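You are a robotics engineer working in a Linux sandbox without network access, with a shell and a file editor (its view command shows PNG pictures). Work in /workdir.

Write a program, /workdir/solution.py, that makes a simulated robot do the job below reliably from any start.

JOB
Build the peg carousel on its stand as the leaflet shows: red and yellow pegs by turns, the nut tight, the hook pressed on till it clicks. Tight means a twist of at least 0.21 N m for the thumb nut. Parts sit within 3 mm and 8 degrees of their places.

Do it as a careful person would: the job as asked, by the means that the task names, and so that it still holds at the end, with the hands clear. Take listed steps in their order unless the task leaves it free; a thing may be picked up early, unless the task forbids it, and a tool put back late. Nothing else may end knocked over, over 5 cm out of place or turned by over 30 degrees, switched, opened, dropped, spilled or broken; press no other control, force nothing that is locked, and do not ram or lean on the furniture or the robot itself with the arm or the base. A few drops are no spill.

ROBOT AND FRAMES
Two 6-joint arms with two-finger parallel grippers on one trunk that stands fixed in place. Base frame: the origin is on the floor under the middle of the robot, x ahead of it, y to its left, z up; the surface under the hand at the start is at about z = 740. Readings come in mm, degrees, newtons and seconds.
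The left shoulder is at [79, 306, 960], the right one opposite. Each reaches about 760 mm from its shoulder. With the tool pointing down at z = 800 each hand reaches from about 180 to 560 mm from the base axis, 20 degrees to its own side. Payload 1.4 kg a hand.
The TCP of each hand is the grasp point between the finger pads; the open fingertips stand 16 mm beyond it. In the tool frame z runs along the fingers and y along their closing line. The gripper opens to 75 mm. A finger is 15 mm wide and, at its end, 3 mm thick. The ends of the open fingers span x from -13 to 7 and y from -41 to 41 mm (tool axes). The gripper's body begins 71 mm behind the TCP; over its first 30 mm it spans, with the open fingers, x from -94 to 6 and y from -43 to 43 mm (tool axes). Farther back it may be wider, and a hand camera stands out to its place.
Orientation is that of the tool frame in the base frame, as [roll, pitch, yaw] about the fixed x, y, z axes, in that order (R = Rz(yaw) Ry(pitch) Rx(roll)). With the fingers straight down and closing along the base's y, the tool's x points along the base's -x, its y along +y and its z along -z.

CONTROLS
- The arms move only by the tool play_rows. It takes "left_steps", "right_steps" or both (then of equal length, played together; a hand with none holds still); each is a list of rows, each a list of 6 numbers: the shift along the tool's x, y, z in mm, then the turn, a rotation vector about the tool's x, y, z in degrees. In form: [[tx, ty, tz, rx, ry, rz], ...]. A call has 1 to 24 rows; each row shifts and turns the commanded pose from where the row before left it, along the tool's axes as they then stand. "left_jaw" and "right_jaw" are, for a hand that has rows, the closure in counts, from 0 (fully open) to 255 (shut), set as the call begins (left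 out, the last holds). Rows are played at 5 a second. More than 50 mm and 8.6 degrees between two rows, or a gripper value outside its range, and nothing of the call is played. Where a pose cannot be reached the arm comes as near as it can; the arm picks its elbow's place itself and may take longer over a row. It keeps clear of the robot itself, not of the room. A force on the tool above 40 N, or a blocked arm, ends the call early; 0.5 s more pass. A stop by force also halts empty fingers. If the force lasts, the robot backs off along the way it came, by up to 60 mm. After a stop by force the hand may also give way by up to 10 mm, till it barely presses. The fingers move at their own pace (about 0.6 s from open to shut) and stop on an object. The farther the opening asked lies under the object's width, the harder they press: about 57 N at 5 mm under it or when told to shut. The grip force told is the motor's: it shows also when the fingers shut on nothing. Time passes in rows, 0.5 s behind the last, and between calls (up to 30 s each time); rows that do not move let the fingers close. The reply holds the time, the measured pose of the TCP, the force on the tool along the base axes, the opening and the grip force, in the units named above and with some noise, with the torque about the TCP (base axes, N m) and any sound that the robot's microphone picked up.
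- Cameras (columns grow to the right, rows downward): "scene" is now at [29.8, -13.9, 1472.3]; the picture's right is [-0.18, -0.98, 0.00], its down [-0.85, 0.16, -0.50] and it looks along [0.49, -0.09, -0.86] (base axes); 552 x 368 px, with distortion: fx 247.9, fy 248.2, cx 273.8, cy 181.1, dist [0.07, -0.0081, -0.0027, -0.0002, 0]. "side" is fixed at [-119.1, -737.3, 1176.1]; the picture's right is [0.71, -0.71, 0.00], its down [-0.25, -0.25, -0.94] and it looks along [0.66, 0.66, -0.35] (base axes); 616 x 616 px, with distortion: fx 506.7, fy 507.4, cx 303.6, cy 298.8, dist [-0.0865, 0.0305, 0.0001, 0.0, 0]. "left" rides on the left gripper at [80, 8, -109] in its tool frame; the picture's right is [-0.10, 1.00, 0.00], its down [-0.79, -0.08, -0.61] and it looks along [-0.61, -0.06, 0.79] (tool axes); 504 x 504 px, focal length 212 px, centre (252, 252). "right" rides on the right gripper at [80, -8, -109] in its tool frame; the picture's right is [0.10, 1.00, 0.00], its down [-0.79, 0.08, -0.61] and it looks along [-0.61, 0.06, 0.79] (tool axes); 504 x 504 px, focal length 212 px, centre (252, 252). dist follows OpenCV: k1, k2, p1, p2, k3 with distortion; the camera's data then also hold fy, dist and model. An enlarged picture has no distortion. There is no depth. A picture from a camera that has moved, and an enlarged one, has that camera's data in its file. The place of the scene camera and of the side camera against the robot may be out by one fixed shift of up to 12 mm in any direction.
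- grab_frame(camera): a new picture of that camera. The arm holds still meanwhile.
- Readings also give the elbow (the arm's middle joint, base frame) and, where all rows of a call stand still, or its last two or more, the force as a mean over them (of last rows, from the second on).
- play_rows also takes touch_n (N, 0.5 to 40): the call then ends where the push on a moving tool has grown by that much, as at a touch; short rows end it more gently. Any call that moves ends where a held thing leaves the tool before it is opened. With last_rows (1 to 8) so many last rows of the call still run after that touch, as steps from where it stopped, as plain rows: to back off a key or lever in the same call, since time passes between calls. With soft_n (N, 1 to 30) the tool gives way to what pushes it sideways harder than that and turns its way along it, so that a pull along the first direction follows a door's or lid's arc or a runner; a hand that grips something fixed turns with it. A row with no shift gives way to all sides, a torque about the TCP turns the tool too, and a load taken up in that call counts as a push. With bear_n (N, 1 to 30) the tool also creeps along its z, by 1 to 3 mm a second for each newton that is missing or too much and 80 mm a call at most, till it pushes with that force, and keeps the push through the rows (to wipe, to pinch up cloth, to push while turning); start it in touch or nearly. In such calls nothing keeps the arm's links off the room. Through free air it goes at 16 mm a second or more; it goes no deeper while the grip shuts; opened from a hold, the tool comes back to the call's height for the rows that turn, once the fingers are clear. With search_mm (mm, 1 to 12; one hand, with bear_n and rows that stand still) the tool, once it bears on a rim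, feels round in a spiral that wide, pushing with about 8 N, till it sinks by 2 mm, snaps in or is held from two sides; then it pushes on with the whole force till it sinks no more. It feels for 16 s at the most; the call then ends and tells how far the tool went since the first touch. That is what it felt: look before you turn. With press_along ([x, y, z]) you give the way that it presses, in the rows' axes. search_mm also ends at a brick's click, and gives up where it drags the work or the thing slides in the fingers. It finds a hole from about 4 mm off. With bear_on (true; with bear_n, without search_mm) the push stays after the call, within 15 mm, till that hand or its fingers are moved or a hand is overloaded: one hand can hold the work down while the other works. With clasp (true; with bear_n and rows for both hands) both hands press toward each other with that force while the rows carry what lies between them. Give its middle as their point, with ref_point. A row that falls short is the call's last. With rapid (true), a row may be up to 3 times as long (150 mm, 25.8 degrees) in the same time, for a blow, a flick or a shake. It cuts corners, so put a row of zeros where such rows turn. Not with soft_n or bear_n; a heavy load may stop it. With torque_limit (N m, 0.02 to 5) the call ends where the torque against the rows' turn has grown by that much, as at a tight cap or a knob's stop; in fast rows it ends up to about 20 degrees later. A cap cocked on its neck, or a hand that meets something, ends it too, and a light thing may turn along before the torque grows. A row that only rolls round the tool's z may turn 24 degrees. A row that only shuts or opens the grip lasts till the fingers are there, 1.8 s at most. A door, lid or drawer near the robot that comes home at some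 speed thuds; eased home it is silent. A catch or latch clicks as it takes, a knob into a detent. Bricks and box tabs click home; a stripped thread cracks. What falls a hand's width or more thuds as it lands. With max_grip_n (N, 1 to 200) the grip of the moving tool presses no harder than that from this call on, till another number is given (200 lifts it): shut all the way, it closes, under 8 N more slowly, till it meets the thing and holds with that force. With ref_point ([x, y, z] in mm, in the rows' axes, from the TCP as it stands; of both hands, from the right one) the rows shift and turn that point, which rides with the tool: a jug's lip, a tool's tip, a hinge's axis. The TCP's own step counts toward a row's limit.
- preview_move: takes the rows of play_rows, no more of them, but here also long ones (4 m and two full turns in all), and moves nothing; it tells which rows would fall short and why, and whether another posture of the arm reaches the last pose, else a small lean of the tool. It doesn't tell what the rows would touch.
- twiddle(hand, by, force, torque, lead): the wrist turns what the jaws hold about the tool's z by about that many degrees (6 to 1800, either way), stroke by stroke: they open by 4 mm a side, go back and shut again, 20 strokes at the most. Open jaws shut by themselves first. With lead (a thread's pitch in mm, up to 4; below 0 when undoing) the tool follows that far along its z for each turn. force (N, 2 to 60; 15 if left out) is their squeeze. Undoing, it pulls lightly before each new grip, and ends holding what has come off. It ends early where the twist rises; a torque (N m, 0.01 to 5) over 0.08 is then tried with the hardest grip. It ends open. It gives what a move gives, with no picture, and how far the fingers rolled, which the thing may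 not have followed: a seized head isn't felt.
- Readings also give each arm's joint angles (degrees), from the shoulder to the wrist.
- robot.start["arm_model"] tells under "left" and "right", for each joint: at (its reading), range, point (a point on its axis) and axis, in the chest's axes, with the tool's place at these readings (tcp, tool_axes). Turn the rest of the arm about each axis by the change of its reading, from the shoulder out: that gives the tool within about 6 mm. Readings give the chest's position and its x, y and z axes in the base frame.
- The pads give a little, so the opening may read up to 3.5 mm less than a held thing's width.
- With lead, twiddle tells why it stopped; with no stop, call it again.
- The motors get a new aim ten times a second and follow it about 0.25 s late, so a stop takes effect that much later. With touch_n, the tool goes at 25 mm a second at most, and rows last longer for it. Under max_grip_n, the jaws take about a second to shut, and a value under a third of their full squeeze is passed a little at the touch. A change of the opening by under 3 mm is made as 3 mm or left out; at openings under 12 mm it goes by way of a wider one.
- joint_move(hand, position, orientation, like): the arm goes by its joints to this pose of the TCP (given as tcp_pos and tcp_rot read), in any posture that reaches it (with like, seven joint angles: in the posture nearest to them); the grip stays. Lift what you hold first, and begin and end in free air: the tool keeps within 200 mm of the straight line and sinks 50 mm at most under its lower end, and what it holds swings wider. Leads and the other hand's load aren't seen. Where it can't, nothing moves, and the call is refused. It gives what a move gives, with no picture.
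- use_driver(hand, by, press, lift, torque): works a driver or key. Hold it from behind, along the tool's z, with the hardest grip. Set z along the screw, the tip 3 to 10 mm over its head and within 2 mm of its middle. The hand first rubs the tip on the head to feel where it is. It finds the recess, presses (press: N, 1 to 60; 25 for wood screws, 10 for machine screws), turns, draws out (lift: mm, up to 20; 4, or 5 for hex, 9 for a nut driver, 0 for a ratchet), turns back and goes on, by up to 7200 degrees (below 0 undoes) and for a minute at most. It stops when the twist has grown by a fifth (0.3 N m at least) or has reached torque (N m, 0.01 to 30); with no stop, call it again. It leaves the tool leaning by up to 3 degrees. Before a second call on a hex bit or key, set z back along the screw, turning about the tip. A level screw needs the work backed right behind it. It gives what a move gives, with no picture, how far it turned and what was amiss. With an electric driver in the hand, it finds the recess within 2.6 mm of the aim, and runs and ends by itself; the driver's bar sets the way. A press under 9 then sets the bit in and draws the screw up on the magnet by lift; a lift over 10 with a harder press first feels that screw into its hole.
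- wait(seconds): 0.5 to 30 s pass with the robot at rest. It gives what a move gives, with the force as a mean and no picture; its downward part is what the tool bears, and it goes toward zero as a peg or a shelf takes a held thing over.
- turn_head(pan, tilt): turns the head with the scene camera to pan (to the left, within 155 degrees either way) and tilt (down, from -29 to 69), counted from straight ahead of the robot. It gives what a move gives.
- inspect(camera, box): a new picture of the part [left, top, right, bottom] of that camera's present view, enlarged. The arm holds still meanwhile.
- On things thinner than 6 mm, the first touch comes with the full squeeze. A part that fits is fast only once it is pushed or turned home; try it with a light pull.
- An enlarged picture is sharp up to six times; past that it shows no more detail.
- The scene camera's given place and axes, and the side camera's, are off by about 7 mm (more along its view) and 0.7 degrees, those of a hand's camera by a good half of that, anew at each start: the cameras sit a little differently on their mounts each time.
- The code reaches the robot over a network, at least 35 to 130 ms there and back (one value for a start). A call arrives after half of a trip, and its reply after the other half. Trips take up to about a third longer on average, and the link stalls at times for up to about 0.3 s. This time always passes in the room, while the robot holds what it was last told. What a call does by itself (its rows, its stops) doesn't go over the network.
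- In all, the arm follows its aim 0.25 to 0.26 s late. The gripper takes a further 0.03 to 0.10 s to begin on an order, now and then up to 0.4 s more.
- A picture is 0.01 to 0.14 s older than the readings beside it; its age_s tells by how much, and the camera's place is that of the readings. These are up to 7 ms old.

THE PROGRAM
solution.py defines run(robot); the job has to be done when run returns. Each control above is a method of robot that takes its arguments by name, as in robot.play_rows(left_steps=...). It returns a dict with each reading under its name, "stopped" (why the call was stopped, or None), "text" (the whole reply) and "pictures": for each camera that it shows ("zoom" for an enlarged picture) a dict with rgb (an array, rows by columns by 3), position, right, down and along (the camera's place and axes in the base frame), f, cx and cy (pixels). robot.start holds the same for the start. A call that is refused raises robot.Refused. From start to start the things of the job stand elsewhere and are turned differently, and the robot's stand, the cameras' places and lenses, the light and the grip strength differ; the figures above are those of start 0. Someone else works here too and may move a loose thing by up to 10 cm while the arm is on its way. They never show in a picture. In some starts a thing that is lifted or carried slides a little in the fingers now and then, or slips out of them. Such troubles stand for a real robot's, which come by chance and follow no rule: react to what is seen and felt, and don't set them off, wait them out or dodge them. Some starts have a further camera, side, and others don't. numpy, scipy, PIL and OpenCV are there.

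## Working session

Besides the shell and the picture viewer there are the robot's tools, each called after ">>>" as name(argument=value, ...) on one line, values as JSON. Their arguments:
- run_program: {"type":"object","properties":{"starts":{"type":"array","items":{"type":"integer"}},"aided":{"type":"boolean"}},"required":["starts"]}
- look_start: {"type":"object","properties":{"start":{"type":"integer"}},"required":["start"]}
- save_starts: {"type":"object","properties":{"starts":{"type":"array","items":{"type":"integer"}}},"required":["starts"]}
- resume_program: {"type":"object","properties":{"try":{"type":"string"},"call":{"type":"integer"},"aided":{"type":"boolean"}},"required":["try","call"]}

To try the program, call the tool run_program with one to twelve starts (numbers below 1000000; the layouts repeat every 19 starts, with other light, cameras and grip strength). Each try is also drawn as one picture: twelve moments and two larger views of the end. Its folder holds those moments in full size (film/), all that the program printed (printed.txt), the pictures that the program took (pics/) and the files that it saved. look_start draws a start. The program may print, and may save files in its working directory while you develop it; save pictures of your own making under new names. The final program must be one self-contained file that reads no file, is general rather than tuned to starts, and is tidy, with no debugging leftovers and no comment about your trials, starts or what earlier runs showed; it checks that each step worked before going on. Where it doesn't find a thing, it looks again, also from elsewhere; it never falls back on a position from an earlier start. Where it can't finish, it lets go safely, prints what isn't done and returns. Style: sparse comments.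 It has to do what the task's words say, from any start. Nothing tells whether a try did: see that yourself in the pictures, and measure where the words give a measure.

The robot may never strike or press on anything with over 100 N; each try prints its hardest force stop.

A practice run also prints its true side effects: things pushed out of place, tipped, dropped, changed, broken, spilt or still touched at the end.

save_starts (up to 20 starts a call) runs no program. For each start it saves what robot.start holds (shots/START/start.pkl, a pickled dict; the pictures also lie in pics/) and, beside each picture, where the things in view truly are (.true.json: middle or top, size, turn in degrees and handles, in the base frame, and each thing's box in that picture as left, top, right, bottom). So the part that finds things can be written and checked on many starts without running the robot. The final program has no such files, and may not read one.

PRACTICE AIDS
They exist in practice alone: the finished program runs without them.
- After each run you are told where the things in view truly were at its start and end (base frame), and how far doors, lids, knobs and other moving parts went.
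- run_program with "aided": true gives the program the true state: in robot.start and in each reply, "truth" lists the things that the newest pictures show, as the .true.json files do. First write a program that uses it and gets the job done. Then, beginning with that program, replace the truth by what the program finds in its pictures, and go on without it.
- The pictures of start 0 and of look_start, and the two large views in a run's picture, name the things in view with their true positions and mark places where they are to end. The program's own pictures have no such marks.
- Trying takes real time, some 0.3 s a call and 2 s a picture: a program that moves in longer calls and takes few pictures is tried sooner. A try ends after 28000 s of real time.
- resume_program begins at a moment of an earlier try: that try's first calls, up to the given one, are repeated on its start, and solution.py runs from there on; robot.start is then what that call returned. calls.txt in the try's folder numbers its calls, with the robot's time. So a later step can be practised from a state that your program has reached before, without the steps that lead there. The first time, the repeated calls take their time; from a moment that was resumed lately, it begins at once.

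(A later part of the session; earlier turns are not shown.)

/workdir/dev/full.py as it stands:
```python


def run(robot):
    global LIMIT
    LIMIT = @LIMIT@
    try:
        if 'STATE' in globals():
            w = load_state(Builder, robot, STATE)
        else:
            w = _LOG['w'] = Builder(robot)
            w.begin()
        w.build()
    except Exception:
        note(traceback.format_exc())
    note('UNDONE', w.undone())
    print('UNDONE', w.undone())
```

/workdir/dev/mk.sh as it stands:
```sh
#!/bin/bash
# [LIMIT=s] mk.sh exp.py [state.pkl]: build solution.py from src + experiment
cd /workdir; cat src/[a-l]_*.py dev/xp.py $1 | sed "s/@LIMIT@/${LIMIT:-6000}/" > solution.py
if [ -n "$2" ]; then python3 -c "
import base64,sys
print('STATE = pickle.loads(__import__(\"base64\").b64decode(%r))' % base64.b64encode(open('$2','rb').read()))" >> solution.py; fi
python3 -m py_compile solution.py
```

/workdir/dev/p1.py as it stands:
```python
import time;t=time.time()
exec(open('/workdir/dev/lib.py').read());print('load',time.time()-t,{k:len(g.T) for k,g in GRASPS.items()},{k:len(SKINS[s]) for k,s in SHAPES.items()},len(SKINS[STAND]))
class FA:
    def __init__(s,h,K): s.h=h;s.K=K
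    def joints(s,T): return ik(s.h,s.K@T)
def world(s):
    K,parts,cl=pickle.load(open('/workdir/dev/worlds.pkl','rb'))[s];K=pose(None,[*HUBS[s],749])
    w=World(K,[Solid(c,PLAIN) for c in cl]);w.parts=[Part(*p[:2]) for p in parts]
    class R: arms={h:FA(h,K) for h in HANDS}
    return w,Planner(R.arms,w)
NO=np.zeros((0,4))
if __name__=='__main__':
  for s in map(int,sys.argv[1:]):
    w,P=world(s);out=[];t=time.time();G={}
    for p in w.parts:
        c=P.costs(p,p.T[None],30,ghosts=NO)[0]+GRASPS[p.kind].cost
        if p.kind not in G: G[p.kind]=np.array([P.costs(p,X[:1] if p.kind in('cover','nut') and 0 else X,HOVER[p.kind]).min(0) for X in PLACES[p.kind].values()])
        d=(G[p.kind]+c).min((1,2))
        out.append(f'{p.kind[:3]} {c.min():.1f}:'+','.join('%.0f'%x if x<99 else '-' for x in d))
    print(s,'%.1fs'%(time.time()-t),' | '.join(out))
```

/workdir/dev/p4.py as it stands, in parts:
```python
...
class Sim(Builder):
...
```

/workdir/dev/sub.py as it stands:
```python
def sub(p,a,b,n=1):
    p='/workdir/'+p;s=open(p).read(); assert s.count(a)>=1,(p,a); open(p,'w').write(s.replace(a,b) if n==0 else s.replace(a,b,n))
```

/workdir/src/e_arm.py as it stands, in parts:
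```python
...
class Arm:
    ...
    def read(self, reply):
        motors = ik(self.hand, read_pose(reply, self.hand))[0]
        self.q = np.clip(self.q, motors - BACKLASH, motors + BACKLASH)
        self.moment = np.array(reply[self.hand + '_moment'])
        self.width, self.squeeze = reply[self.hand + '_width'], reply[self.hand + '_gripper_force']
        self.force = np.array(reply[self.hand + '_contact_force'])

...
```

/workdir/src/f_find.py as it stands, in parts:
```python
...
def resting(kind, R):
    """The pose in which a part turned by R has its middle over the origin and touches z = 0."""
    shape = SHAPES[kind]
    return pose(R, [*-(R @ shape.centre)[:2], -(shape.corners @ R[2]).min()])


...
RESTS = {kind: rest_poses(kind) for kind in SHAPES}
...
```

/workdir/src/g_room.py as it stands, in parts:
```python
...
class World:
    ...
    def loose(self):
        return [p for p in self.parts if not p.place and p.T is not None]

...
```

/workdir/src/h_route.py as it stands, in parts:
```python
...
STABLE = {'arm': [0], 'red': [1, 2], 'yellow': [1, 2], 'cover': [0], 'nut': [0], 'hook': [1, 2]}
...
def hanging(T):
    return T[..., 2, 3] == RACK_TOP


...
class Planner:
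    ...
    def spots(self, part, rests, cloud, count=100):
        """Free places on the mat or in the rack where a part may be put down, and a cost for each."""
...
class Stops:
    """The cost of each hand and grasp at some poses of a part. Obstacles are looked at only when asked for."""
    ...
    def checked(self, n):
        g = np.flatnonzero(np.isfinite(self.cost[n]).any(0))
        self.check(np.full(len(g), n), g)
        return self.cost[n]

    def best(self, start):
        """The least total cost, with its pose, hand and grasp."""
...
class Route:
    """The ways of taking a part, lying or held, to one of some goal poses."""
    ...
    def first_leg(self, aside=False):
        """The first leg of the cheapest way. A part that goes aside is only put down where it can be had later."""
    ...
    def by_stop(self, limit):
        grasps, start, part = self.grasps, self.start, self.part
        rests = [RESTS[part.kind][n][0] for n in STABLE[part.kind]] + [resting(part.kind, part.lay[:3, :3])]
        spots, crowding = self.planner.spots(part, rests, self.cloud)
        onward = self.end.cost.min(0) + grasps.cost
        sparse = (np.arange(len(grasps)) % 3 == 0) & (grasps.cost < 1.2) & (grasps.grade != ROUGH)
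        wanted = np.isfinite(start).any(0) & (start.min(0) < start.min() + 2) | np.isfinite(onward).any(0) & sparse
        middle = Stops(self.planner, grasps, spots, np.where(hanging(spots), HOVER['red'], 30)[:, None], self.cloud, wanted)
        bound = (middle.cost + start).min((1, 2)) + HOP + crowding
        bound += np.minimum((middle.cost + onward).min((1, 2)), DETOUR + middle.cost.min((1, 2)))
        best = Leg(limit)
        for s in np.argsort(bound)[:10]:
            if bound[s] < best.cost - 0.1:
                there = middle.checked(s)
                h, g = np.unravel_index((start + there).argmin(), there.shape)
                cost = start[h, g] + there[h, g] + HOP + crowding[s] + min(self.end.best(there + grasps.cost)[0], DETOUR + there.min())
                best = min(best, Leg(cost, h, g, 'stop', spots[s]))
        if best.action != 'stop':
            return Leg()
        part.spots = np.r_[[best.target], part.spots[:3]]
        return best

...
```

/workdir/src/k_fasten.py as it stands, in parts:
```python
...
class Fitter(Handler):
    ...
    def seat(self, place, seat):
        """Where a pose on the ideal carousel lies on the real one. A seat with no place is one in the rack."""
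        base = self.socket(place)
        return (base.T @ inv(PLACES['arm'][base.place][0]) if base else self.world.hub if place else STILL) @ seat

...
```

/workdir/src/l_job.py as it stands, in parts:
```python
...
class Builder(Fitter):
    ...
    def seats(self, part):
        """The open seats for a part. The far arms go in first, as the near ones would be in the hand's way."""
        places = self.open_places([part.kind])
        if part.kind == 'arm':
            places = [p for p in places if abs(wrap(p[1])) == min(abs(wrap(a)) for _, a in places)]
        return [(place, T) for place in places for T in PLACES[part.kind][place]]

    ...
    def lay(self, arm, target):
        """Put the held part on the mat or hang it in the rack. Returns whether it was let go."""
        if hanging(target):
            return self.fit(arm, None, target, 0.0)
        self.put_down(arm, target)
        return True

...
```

```bash
cd /workdir; export OMP_NUM_THREADS=1; cat > /tmp/t1.py <<'E'
exec(open('/workdir/dev/p4.py').read().rsplit("if __name__",1)[0])
for n in (0,17):
  s=Sim(n)
  for p in filter(s.perched,s.world.loose()):
    r=Route(s.planner,p,np.array([s.seat(*x) for x in s.seats(p)]));leg=r.first_leg(True)
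    print(n,p.kind,p.centre,leg.cost,leg.action,leg.target[:3,3],r.start.min())
    sp,cr=s.planner.spots(p,[RESTS[p.kind][1][0]],r.cloud);h=hanging(sp);print(h.sum(),cr[h].round(1))
    m=Stops(s.planner,r.grasps,sp[h],64,r.cloud)
    print([ '%.1f/%.1f'%((m.checked(i)+r.start).min(),r.end.best(m.checked(i)+r.grasps.cost)[0]) for i in range(h.sum())])
E
python3 /tmp/t1.py
```

```text
load 4.01237940788269 {'arm': 9804, 'red': 1969, 'cover': 2565, 'nut': 4992, 'hook': 4932, 'yellow': 1969} {'arm': 586, 'red': 464, 'yellow': 464, 'cover': 978, 'nut': 247, 'hook': 739} 5303
0 red [ -75.57 -189.75   36.77] 1.6992102307715367 stop [-164.91  -39.51   50.41] 0.11325594037771225
18 [0.4 0.4 0.5 0.5 0.5 0.5 0.4 0.4 0.4 0.4 0.4 0.4 0.5 0.5 0.5 0.5 0.5 0.5]
['0.8/0.5', '0.9/0.5', '0.8/0.5', '0.9/0.5', '0.8/0.5', '0.8/0.5', '0.7/0.6', '0.7/0.6', '0.7/0.7', '0.7/0.6', '0.7/0.7', '0.7/0.6', '0.7/0.5', '1.1/0.5', '0.5/0.5', '0.6/0.4', '0.6/0.5', '0.6/0.4']
0 yellow [-144.96 -313.62   37.4 ] 1.8070445773539114 stop [-144.23  -13.75   50.45] 0.19178015963136055
22 [0.4 0.4 0.4 0.4 0.4 0.4 0.6 0.6 0.6 0.6 0.3 0.3 0.3 0.3 0.3 0.3 0.3 0.3 0.4 0.4 0.4 0.4]
['0.7/0.3', '0.7/0.3', '0.7/0.3', '0.7/0.3', '0.6/0.3', '0.6/0.3', '0.5/0.3', '0.5/0.3', '0.5/0.4', '0.5/0.4', '0.4/0.2', '0.7/0.2', '0.4/0.2', '0.6/0.2', '0.4/0.2', '0.6/0.2', '0.4/0.2', '0.5/0.2', '0.4/0.2', '0.5/0.2', '0.4/0.2', '0.4/0.2']
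17 yellow [-145.63 -355.28   36.66] 2.7521071595546314 stop [-125.  -330.    55.7] 0.722795307636261
18 [0.5 0.5 0.5 0.5 0.5 0.5 0.2 0.2 0.3 0.3 0.4 0.4 0.4 0.4 0.4 0.4 0.5 0.5]
['1.2/0.2', '1.3/0.2', '1.2/0.2', '1.3/0.2', '1.2/0.2', '1.4/0.2', '1.0/0.2', '1.2/0.2', '1.0/0.2', '1.2/0.2', '1.0/0.2', '1.2/0.2', '1.0/0.2', '1.2/0.2', '1.1/0.2', '1.3/0.2', '1.1/0.1', '1.2/0.1']
```

```bash
cd /workdir; python3 - <<'E'
exec(open('/workdir/dev/sub.py').read())
sub('src/h_route.py',"""        rests = [RESTS[part.kind][n][0] for n in STABLE[part.kind]] + [resting(part.kind, part.lay[:3, :3])]
""","""        rests = [RESTS[part.kind][n][0] for n in STABLE[part.kind]]
        if part.kind == 'arm':
            rests.append(max((T for T, _ in RESTS['arm']), key=lambda T: T[2, :3] @ part.lay[2, :3]))
""")
E
export OMP_NUM_THREADS=1; (nohup python3 dev/p4.py 0 1 2 3 4 5 6 7 8 9 > /tmp/p4a.txt 2>&1 &); (nohup python3 dev/p4.py 10 11 12 13 14 15 16 17 18 > /tmp/p4b.txt 2>&1 &) ; LIMIT=700 dev/mk.sh dev/full.py
```

```text
(no output)
```

>>> run_program(starts=[0,1,6], aided=true)

```text
start 0: the program ran to its end; ended at 465 s after 287 calls; force stops 0; side effects: none; picture: runs/024_start0/film.png
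truly, at the start (base frame, mm): carousel arm middle [470.0, 165.0, 755.0], turned 10.0 degrees; carousel arm middle [483.0, 28.0, 755.0], turned -145.0 degrees; carousel arm middle [469.0, 256.0, 755.0], turned -5.0 degrees; carousel arm middle [563.0, 166.0, 763.0], turned -90.0 degrees; carousel arm middle [645.0, 45.0, 755.0], turned 10.0 degrees; carousel arm middle [703.0, 194.0, 759.0], turned 171.0 degrees; hub cover middle [656.0, -406.0, 757.0], turned 117.0 degrees; red hanging peg middle [484.0, -290.0, 786.0], turned 47.0 degrees; red hanging peg middle [505.0, -370.0, 787.0], turned -90.0 degrees; red hanging peg middle [538.0, -471.0, 781.0], turned 113.0 degrees; yellow hanging peg middle [435.0, -320.0, 787.0], turned -90.0 degrees; yellow hanging peg middle [415.0, -414.0, 786.0], turned -43.0 degrees; yellow hanging peg middle [433.0, -481.0, 781.0], turned -95.0 degrees; thumb nut middle [618.0, -190.0, 754.0], turned 139.0 degrees; swivel hook middle [580.0, -300.0, 789.0], turned -90.0 degrees; carousel hub middle [560.0, -100.0, 828.0], turned -90.0 degrees
truly, at the end (base frame, mm): carousel arm middle [560.0, -178.0, 811.0], turned -90.0 degrees; carousel arm middle [629.0, -139.0, 811.0], turned -30.0 degrees; carousel arm middle [628.0, -61.0, 811.0], turned 30.0 degrees; carousel arm middle [563.0, 166.0, 763.0], turned -90.0 degrees; carousel arm middle [645.0, 45.0, 755.0], turned 10.0 degrees; carousel arm middle [700.0, 194.0, 759.0], turned 171.0 degrees; hub cover middle [656.0, -406.0, 757.0], turned 117.0 degrees; red hanging peg middle [436.0, -371.0, 787.0], turned 90.0 degrees; red hanging peg middle [505.0, -370.0, 787.0], turned -90.0 degrees; red hanging peg middle [538.0, -471.0, 781.0], turned 113.0 degrees; yellow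 hanging peg middle [435.0, -320.0, 787.0], turned -90.0 degrees; yellow hanging peg middle [434.0, -415.0, 787.0], turned -89.0 degrees; yellow hanging peg middle [433.0, -481.0, 781.0], turned -95.0 degrees; thumb nut middle [397.0, -93.0, 754.0], turned 139.0 degrees; swivel hook middle [580.0, -300.0, 789.0], turned -90.0 degrees; carousel hub middle [560.0, -100.0, 828.0], turned -90.0 degrees
UNDONE ['3 x arm not in place', '3 x red not in place', '3 x yellow not in place', '1 x cover not in place', '1 x nut not in place', '1 x hook not in place']

start 1: the program ran to its end; ended at 434 s after 265 calls; force stops 0; side effects: none; picture: runs/024_start1/film.png
truly, at the start (base frame, mm): carousel arm middle [375.0, 166.0, 763.0], turned -90.0 degrees; carousel arm middle [507.0, 264.0, 755.0], turned 80.0 degrees; carousel arm middle [428.0, 28.0, 755.0], turned 158.0 degrees; carousel arm middle [604.0, 33.0, 755.0], turned 108.0 degrees; carousel arm middle [559.0, 166.0, 763.0], turned -90.0 degrees; carousel arm middle [633.0, 169.0, 762.0], turned -120.0 degrees; hub cover middle [653.0, -416.0, 757.0], turned 12.0 degrees; red hanging peg middle [480.0, -263.0, 781.0], turned -1.0 degrees; red hanging peg middle [505.0, -351.0, 781.0], turned 27.0 degrees; red hanging peg middle [514.0, -432.0, 781.0], turned -89.0 degrees; yellow hanging peg middle [439.0, -238.0, 781.0], turned 43.0 degrees; yellow hanging peg middle [360.0, -375.0, 781.0], turned -81.0 degrees; yellow hanging peg middle [358.0, -413.0, 781.0], turned -159.0 degrees; thumb nut middle [588.0, -279.0, 754.0], turned -133.0 degrees; swivel hook middle [569.0, -199.0, 756.0], turned -168.0 degrees; carousel hub middle [510.0, -100.0, 828.0], turned -90.0 degrees
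truly, at the end (base frame, mm): carousel arm middle [578.0, -140.0, 811.0], turned -30.0 degrees; carousel arm middle [508.0, 264.0, 755.0], turned 80.0 degrees; carousel arm middle [579.0, -61.0, 811.0], turned 30.0 degrees; carousel arm middle [511.0, -22.0, 811.0], turned 89.0 degrees; carousel arm middle [509.0, -179.0, 811.0], turned -91.0 degrees; carousel arm middle [634.0, 168.0, 762.0], turned -122.0 degrees; hub cover middle [653.0, -416.0, 757.0], turned 11.0 degrees; red hanging peg middle [480.0, -263.0, 781.0], turned -1.0 degrees; red hanging peg middle [505.0, -351.0, 781.0], turned 27.0 degrees; red hanging peg middle [514.0, -432.0, 781.0], turned -90.0 degrees; yellow hanging peg middle [439.0, -238.0, 781.0], turned 43.0 degrees; yellow hanging peg middle [360.0, -375.0, 781.0], turned -81.0 degrees; yellow hanging peg middle [358.0, -413.0, 781.0], turned -159.0 degrees; thumb nut middle [588.0, -279.0, 754.0], turned -133.0 degrees; swivel hook middle [569.0, -199.0, 757.0], turned -168.0 degrees; carousel hub middle [510.0, -100.0, 828.0], turned -91.0 degrees
UNDONE ['2 x arm not in place', '3 x red not in place', '3 x yellow not in place', '1 x cover not in place', '1 x nut not in place', '1 x hook not in place']

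start 6: the program ran to its end; ended at 386 s after 275 calls; force stops 0; side effects: none; picture: runs/024_start6/film.png
truly, at the start (base frame, mm): carousel arm middle [510.0, 420.0, 755.0], turned -171.0 degrees; carousel arm middle [504.0, 193.0, 755.0], turned -176.0 degrees; carousel arm middle [614.0, 175.0, 755.0], turned -87.0 degrees; carousel arm middle [413.0, 298.0, 763.0], turned 81.0 degrees; carousel arm middle [559.0, 316.0, 763.0], turned -90.0 degrees; carousel arm middle [671.0, 397.0, 753.0], turned 61.0 degrees; hub cover middle [616.0, -182.0, 757.0], turned 176.0 degrees; red hanging peg middle [475.0, -56.0, 781.0], turned -139.0 degrees; red hanging peg middle [455.0, -220.0, 787.0], turned -90.0 degrees; red hanging peg middle [455.0, -270.0, 787.0], turned -90.0 degrees; yellow hanging peg middle [410.0, -87.0, 781.0], turned -50.0 degrees; yellow hanging peg middle [385.0, -220.0, 787.0], turned -90.0 degrees; yellow hanging peg middle [385.0, -270.0, 787.0], turned -90.0 degrees; thumb nut middle [593.0, -78.0, 754.0], turned -113.0 degrees; swivel hook middle [518.0, -175.0, 756.0], turned 34.0 degrees
truly, at the end (base frame, mm): carousel arm middle [510.0, 420.0, 755.0], turned -171.0 degrees; carousel arm middle [577.0, 90.0, 811.0], turned 30.0 degrees; carousel arm middle [614.0, 175.0, 755.0], turned -87.0 degrees; carousel arm middle [578.0, 11.0, 811.0], turned -30.0 degrees; carousel arm middle [559.0, 316.0, 763.0], turned -90.0 degrees; carousel arm middle [673.0, 396.0, 753.0], turned 63.0 degrees; hub cover middle [616.0, -182.0, 757.0], turned 175.0 degrees; red hanging peg middle [475.0, -56.0, 781.0], turned -139.0 degrees; red hanging peg middle [455.0, -220.0, 787.0], turned -90.0 degrees;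 red hanging peg middle [455.0, -270.0, 787.0], turned -90.0 degrees; yellow hanging peg middle [410.0, -87.0, 781.0], turned -51.0 degrees; yellow hanging peg middle [385.0, -220.0, 787.0], turned -90.0 degrees; yellow hanging peg middle [385.0, -270.0, 787.0], turned -90.0 degrees; thumb nut middle [593.0, -78.0, 754.0], turned -113.0 degrees; swivel hook middle [518.0, -175.0, 757.0], turned 34.0 degrees; carousel hub middle [510.0, 50.0, 828.0], turned -90.0 degrees
UNDONE ['4 x arm not in place', '3 x red not in place', '3 x yellow not in place', '1 x cover not in place', '1 x nut not in place', '1 x hook not in place']
```

```bash
cd /workdir; grep -v "travel\|STATE\|look\|mount" runs/024_start1/out.txt | cut -c1-230 | sed 's/  */ /g' | head -80; cat /tmp/p4a.txt /tmp/p4b.txt | grep -v load | cut -c1-300
```

```text
20 9s hub [ 0.13 -0.05 0. -0. -0. 0.15] [ 0.95 1.15 170. ] 
20 9s survey [('cover', [143.0, -316.0, 7.0], 0), ('hook', [58.0, -100.0, 8.0], 0), ('red', [4.0, -332.0, 32.0], 1), ('red', [-5.0, -251.0, 32.0], 0), ('red', [-30.0, -163.0, 32.0], 0), ('yellow', [-152.0, -313.0, 32.0], 0), ('yel
42 74s plan arm [-83. 128. 7.] left stop 2.7 cpu 2.8 
47 91s examine arm mean 0.81 sup 0.92 0 [-0.21 -0.01 -0.19 1.69 -0.76 0.33] [v011]
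56 101s at 1.0 [ 0.96 -0.33 0.63 -0.04 -0.07 0.03] [-0.6 0.4 0.8] 
57 101s refit arm [ 0.88 0.09 239. ] [-0.07 -0.08 0.29 0.04 0.27 0.03] [v012]
58 102s grip width 11.4 of 12.0 [ 1.06 -0.36 0.43 -0.1 -0.36 -0.08] 
60 104s held arm ['0.82'] [-0.09 0.26 -0.03 0.06 0.26 0.3 ] 0.82 1.0 [v013]
60 104s plan arm held left stop 2.5 cpu 0.6 
62 109s held arm ['0.90'] [ 0.19 -0.19 -0.3 -0.5 -0.36 0.31] 0.90 1.0 [v015]
65 115s plan arm [-147. 55. 7.] right fit 1.1 cpu 0.9 
72 140s examine arm mean 0.30 sup 0.79 0 [ 0.18 0.49 -0.12 -1.18 -0.19 -0.29] [v017]
75 145s at 0.9 [-0.85 -0.19 -0.33 0.08 0.4 -0.11] [-2.4 -2.3 1.8] 
76 145s refit arm [ 0.73 0.03 207. ] [-0.25 0.35 0.34 0.21 -0.01 -0.11] [v018]
77 146s grip width 11.2 of 12.0 [ 0.52 0.13 -0.31 -0.08 0.26 0.1 ] 
79 148s held arm ['0.69'] [-0.75 -0.14 0.11 -0.07 0.33 0.16] 0.69 1.0 [v019]
79 148s plan arm held right fit 0.9 cpu 0.0 
82 153s anchor 0.89 [ 0.04 0.03 -0. 0. 0. -0.2 ] ('0.89 1.0', array([ 0.05, 0.04, -0.05])) 
82 153s held arm ['0.61'] [-0.18 -0.11 -0.11 0.05 -0.02 -0.01] 0.61 1.0 [v021]
95 165s anchor 0.85 [ 0.14 0.18 -0.01 0. 0. 0.13] ('0.85 1.0', array([-0.2 , 0.06, -1.5 ])) 
95 165s held arm ['0.80'] [-0.1 -0.15 -0.05 -0.27 0.47 -0.16] 0.80 0.7 [v022]
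95 165s enter ('arm', 30) left 1.4 [ 0.14 0.47 1.37 0.09 -0.19 0.07] [ 2.47 1.34 10.38 0.33 -0.81 -0.01] [ 2.38 0.81 10.73 0.2 -0.34 0.16] [-1.5 -0.4 2.8] 
97 166s anchor 0.86 [-0.04 0.08 0. 0. 0. -0.07] ('0.86 1.0', array([-0.1 , 0.2 , 0.08])) 
97 166s held arm ['0.87'] [ 0.45 -0.03 0.24 -0.05 -0.56 -0.2 ] 0.87 0.6 [v023]
105 173s anchor 0.86 [ 0.05 -0.05 -0.01 -0. 0. 0.03] ('0.86 1.0', array([-0.09, -0.28, -0.88])) 
105 173s held arm ['0.80'] [ 0.11 0.18 0.06 0.07 -0.17 -0.06] 0.87 0.5 [v024]
105 173s enter ('arm', 30) left 0.3 [-0.03 -0.09 -0.21 -0.1 0.02 0.11] [ 2.75 1.17 10.56 0.25 -0.73 0.09] [ 2.66 1.33 10.37 0.25 -0.92 0.05] [1.2 0. 2.9] 
107 174s anchor 0.86 [ 0. -0.04 0. 0. -0. 0.02] ('0.86 1.0', array([ 0.06, -0.07, 0.13])) 
107 174s held arm ['0.58'] [-0. -0. 0. 0. 0. 0.] 0.96 0.3 [v025]
115 181s anchor 0.83 [ 0.01 0.07 -0.01 0. 0. -0.06] ('0.83 1.0', array([-0.31, -0.07, -1.24])) 
115 181s held arm ['0.75'] [-0.19 0.06 -0.13 0.09 -0.05 0.26] 0.75 0.7 [v026]
115 181s enter ('arm', 30) left 0.5 [ 0.19 -0.18 0.29 -0.01 -0.02 -0.09] [ 3.29 0.99 9.96 0.33 -0.89 -0.14] [ 3.26 0.84 10.17 0.43 -0.89 -0.33] [0.1 0. 3.8] 
117 183s anchor 0.87 [-0.09 -0.04 0. 0. 0. -0.03] ('0.87 1.0', array([-0.12, -0.03, 0.1 ])) 
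117 183s held arm ['0.82'] [ 0.33 -0.03 0.2 0.01 -0.28 0.03] 0.82 0.7 [v027]
123 188s anchor 0.85 [ 0.05 0.08 -0. 0. 0. -0.09] ('0.85 1.0', array([0.04, 0.15, 0.02])) 
123 188s held arm ['0.84'] [-0.31 -0.06 -0.16 -0.06 0.42 0.04] 0.84 0.5 [v028]
123 188s enter ('arm', 30) left 0.8 [-0.28 0.13 -0.06 -0.03 0.02 0.09] [-0.91 -1.23 4.69 -0.03 0.03 -0.02] [-0.75 -1.03 5.22 -0.18 0.42 0.08] [-0.2 0.6 0.4] 
124 189s down [ 0.01 -0.59 0.18 -0.07 0.03 0.01] [3.6 1. 0.5] 
127 193s anchor 0.74 [ 0.14 -0.02 0. 0. -0. 0.11] ('0.74 1.0', array([ 0.38, -0.06, 0.53])) 
127 193s sits ('arm', 30) 0.80 [ 0.16 -0.24 -0.11 0.04 0.56 -0.19] [v029]
127 193s plan arm [-136. 266. 15.] left stop 2.8 cpu 3.5 
134 218s examine arm mean 0.88 sup 0.91 0 [-0.33 0.17 -0.57 -1.17 -1.25 -0.35] [v031]
141 226s at 0.4 [ 0.11 -0.44 0.35 -0.06 0.12 -0.25] [ 1.3 -0.6 -1. ] 
142 226s refit arm [ 0.84 0.09 229. ] [ 0.42 -0.28 -0.17 0.02 0.13 0.03] [v032]
143 228s grip width 11.3 of 12.0 [-0.27 -0.07 0.59 -0.05 -0.04 -0.25] 
145 230s held arm ['0.89'] [-0.07 0.29 -0.8 -0.48 0.8 0.18] 0.89 1.0 [v033]
145 230s plan arm held left stop 2.8 cpu 0.6 
148 238s held arm ['0.92'] [ 0.25 0.07 -0.53 -0.27 0.31 -0.04] 0.92 1.0 [v035]
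151 243s plan arm [-113. 166. 7.] right fit 1.1 cpu 1.6 
158 268s examine arm mean 0.84 sup 0.87 0 [-0.96 0.6 0.47 -1.3 0.62 -0.72] [v037]
162 274s at 1.0 [-0.12 1. -0.01 -0.02 -0.01 0.13] [-1.6 -0.8 0.3] 
163 274s refit arm [ 0.83 0.08 222. ] [-0.5 0.66 0.54 -0.01 0.02 0.03] [v038]
164 275s grip width 11.1 of 12.0 [ 0.23 0.27 -0.13 -0.01 0.01 0.06] 
166 277s held arm ['0.87'] [ 0.03 -0.02 0.4 -0.14 -0.21 0.22] 0.87 1.0 [v039]
166 277s plan arm held right fit 0.6 cpu 0.0 
169 283s anchor 0.95 [ 0.02 -0.01 -0. -0. 0. 0.08] ('0.95 1.0', array([ 0.06, -0.01, -0.08])) 
169 283s held arm ['0.90'] [ 0.22 -0. 0.06 0.07 -0.14 0.01] 0.90 1.0 [v041]
178 291s anchor 0.94 [-0.13 -0.1 0. -0. 0. -0.22] ('0.94 1.0', array([-0.25, -0.29, 0.15])) 
178 291s held arm ['0.96'] [-0.4 0.34 -0.08 0.1 0.25 0.15] 0.96 0.9 [v042]
178 291s enter ('arm', 330) left 0.3 [ 0.11 0.09 0.25 0.01 -0.15 0.04] [-1.39 -0.43 -0.01 -0.23 0.54 0.01] [-0.81 0.02 0.35 -0.14 0.78 0.06] [0.3 0.5 3.1] 
179 292s down [-0.6 0.19 0.32 -0.02 0.45 0.07] [ 1.6 -0.3 0.8] 
182 296s anchor 0.87 [-0.06 -0.1 0. 0. 0. -0.07] ('0.87 1.0', array([-0.18, -0.26, 0.28])) 
182 296s sits ('arm', 330) 0.86 [-0.07 0.01 -0.44 0.47 0.13 0.17] [v043]
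182 296s plan arm [ 47. 266. 16.] left stop 2.6 cpu 2.6 
189 317s examine arm mean 0.95 sup 0.90 0 [ 0.84 0.77 -1.23 0.57 1.59 1.15] [v045]
196 325s at 0.9 [-0.19 0.18 -0.75 0.06 0.01 0.17] [ 0. 0.5 -1.6] 
197 325s refit arm [ 0.88 0.06 246. ] [ 0.72 -0.58 0.06 0.39 0.86 -0.03] [v046]
198 326s grip width 11.6 of 12.0 [-1.57 0.87 -1.5 -0.33 -0.77 0.17] 
200 328s held arm ['0.89'] [-0.21 0.12 0.35 -0.75 0.3 0.02] 0.89 1.0 [v047]
200 328s plan arm held left stop 2.0 cpu 0.5 
202 331s held arm ['0.83'] [-0.05 -0.1 -0.41 -0.5 0.51 -0.07] 0.83 1.0 [v049]
205 337s plan arm [-121. 152. 7.] right fit 0.5 cpu 1.6 
212 360s examine arm mean 0.70 sup 0.87 0 [ 0.16 1.37 -0.58 0.12 -2.67 -0.48] [v051]
216 365s at 0.4 [ 0.03 0.36 -0.24 -0.07 0.18 0.03] [-3. -3.5 1.7] 
217 365s refit arm [ 0.78 0.04 231. ] [-0.23 -0.22 0.97 -0.34 0.14 -0.06] [v052]
218 367s grip width 11.4 of 12.0 [ 1.19 1.77 -0.62 0.59 -0.21 0.13] 
220 368s held arm ['0.72'] [ 0.15 -0.01 0.05 -0.14 0.05 0.16] 0.72 1.0 [v053]
220 368s plan arm held right fit 0.3 cpu 0.0 
223 372s anchor 0.85 [ 0.04 0.01 -0. 0. -0. 0.21] ('0.85 1.0', array([ 0.11, 0.1 , -0.06])) 
223 372s held arm ['0.72'] [-0.09 0.05 -0.23 0.04 0.14 0.03] 0.72 1.0 [v055]
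0 81s  |yelR2.1H |redR2.8H |nutR4.4S |armL3.4S |armR1.2F1 |armL3.4S |armR1.4F11 |armL3.4PF9 |armL1.4F3 |armL2.9S |armR0.3F7 |armL5.2?S |armR0.5F5 |covR1.8F0 |nutR1.1F0 |hooR1.1F0 |yelR0.2F7 |redR0.4F5 |yelR1.4F3 |yelR3.3F11 |redR1.0F9 |redR7.8H |redR7.7H |redR7.7H |redR7.7H |redR7.7H |redR7.7H |redR
1 128s  |armL2.5S |armR0.9F11 |armL2.6S |armR1.0F1 |armL2.5S |armR0.4F9 |armL1.3F3 |armL2.7PF7 |armL5.5?F5 |covR0.9F0 |nutR1.0F0 |hooR2.9PF0 |yelR0.1F7 |redR0.3F5 |redR0.6F9 |yelR1.5F3 |yelR2.8F11 |redR8.0H |redR7.6H |redR7.7H |redR7.6H |redR7.7H |redR7.6H |redR7.7H |redR7.6H |redR7.7H |redR7.6H |re
2 72s  |armL1.9F11 |armL3.5S |armR1.9F1 |armL1.0F3 |armL2.8S |armR0.9F9 |armL1.5F5 |armL4.9?S |armR0.5F7 |covR1.2F0 |nutR2.0F0 |hooR3.6PF0 |yelR0.2F7 |redR0.7F5 |redR1.0F9 |redL1.8F1 |yelL1.5F3 |yelR5.2H |yelR2.2F11
3 64s  |yelR2.1H |armL2.9S |armR1.2F1 |armL1.7F11 |armL1.8F9 |armL1.1F3 |armL4.9?S |armL0.2F5 |armL5.6?S |armR0.5F7 |covR0.8F0 |nutR1.1F0 |hooR3.6PF0 |redR0.7F5 |redR0.5F9 |yelR0.2F7 |yelR2.7H |redL1.1F1 |yelR2.0F11 |yelR3.2PPF3
4 99s  |yelR2.2H |nutR4.5S |armL3.5S |armR1.6F1 |armL1.4F11 |armL0.5F3 |armL1.4F9 |armL2.4S |armR0.4F7 |armL4.8?S |armL0.4F5 |covR0.7F0 |nutL1.5F0 |hooR4.2PF0 |yelR0.2F7 |yelR2.4H |yelL0.6F3 |yelR2.8F11 |redR0.5F9 |redL1.3F5 |redR3.6H |redL2.1F1
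5 78s  |armL0.1F11 |armL2.2S |armL2.2F1 |armL0.3F9 |armL0.3F3 |armL0.3F5 |armL1.8F7 |covR1.0F0 |nutL0.9F0 |hooL4.4S |hooL0.7F0 |yelL0.6F7 |yelL0.3F3 |yelR1.7F11 |redL0.1F5 |redR1.0F9 |redR4.5H |redL1.6F1
6 66s  |armL3.2S |armR1.6F1 |armL1.7F11 |armL0.8F3 |armL2.2F9 |armL4.8PF7 |armL4.8?S |armL0.4F5 |covR0.9F0 |nutR2.0F0 |hooR2.8PF0 |yelR0.3F7 |yelL0.8F3 |yelR3.2F11 |redR0.6F9 |redR1.5F5 |redL1.0F1
7 66s  |redR2.8H |armL3.1S |armR1.6F1 |armL1.9F11 |armL0.6F3 |armL1.9F9 |armL5.0?F7 |armL5.0?S |armL0.3F5 |covR0.8F0 |nutR2.4F0 |hooR3.2PF0 |yelR0.1F7 |yelL0.8F3 |redR0.5F9 |redR1.5F5 |redL2.0F1 |yelR4.0H |yelR2.0F11
8 107s  |armL2.9S |armR1.0F11 |armR0.9F1 |armL2.2S |armR0.4F9 |armL2.8S |armR0.8F3 |armL4.9?S |armR0.2F7 |armL5.2?S |armR0.4F5 |covR1.7F0 |nutR1.2F0 |hooR1.6F0 |yelR0.1F7 |yelR1.8F3 |redR0.3F5 |redR0.8F9 |yelR4.4H |yelR1.9F11 |redR7.8S |redL4.9PPF1
9 51s  |redR2.9H |hooR6.5S |armL2.3F11 |armL3.7S |armR1.9F1 |armL0.9F3 |armL3.7S |armR0.9F9 |armL3.3PF7 |armL5.3?S |armL0.4F5 |covR1.2F0 |nutR2.6F0 |hooL2.2F0 |yelR0.2F7 |yelR2.2F11 |redR0.9F9 |redR1.1F5 |yelR4.4H |yelL2.3F3 |redR4.2H |redL2.4F1
10 54s  |armL3.0S |armR1.1F1 |armL2.6F11 |armR0.8F9 |armL1.6F3 |armL0.6F5 |armL2.8S |armR0.3F7 |covR0.7F0 |nutR1.3F0 |hooR5.3PF0 |redR0.5F5 |yelR0.4F7 |yelR2.3F3 |yelR2.1F11 |redR0.9F9 |redL3.7F1
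11 106s  |redR2.4H |armL3.2S |armR1.6F1 |armL1.9F11 |armL0.6F3 |armL2.0F9 |armL0.8F5 |armL3.1S |armR0.5F7 |covR0.9F0 |nutR1.8F0 |hooR3.2PF0 |yelR0.1F7 |redR0.7F9 |redL0.4F5 |yelL1.2F3 |redR3.7H |redL2.1F1 |DRAGyellow |yelR6.0PPF11
12 84s  |nutR5.8S |armL1.9F11 |armL3.8S |armR1.9F1 |armL1.1F3 |armL2.9PF9 |armL0.9F5 |armL6.0?S |armL1.3F7 |DRAGcover |covR1.8F0 |nutR1.6F0 |hooR3.9PF0 |yelR0.2F7 |yelL0.9F3 |redR0.9F9 |redR1.0F5 |redR4.5H |redL2.4F1 |yelR5.4PPF11
13 72s  |nutR5.6S |armL1.3F1 |armL1.0F11 |armL0.9F3 |armL1.1F9 |armL3.6S |armL0.4F5 |armL5.0?S |armL0.6F7 |covR0.8F0 |nutL0.7F0 |hooR4.0PF0 |yelR0.2F7 |yelL0.4F3 |redR0.5F9 |redR2.3F5 |yelR5.6H |yelR2.0F11 |redR7.8S |redL2.7S |redL1.1F1
14 106s  |armL3.3S |armR1.4F1 |armL3.9S |armR2.2F11 |armL1.9F3 |armL3.0S |armR0.8F9 |armL5.0?S |armR0.3F7 |armL6.4?PF5 |covR1.4F0 |hooR6.8S |nutR1.9F0 |hooR1.6F0 |yelR2.9S |redR0.5F5 |yelL0.9F3 |yelR0.8F7 |redR1.1F9 |yelR6.0PPF11 |redR9.1H |redR7.7H |redR7.7H |redR7.7H |redR7.7H |redR7.7H |redR7.7H 
15 89s  |armL2.2S |armL0.6F1 |armL2.3S |armL0.7F11 |armL0.4F3 |armL1.2F9 |armL1.0F7 |DRAGarm |armL6.8?PPF5 |DRAGcover |covR1.4F0 |nutR5.3S |nutL0.9F0 |hooL5.2S |hooL0.7F0 |yelR0.9F7 |yelL0.5F3 |redR0.6F9 |redL1.1F5 |redL1.6F1 |yelR4.8H |yelR2.2F11
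16 18s  |armL1.8F11 |armL4.5? TROUBLE no way on with a arm
17 105s  |yelR2.8H |armL0.1F11 |armL2.0S |armL0.3F1 |armL0.3F3 |armL0.5F9 |armL3.0S |armL0.3F5 |armL0.9F7 |covR2.3F0 |nutL0.5F0 |hooL5.5PF0 |yelL0.2F7 |redL0.3F5 |redR0.4F9 |yelL0.9F3 |yelL3.0F11 |DRAGred |redL6.7PPF1
18 101s  |armL3.0S |armR1.1F1 |armL1.7F11 |armR1.3F9 |armR2.6S |armL0.6F3 |armL4.6PF7 |armL8.1?PPF5 |covR0.6F0 |nutR1.2F0 |hooR0.5F0 |yelR0.5F7 |redR0.4F5 |yelR2.3F3 |redR0.5F9 |yelR4.5H |yelR1.9F11 |redR8.3H |redR7.6H |redR7.6H |redR7.6H |redR7.6H |redR7.6H |redR7.6H |redR7.6H |redR7.6H |redR7.6H |
```

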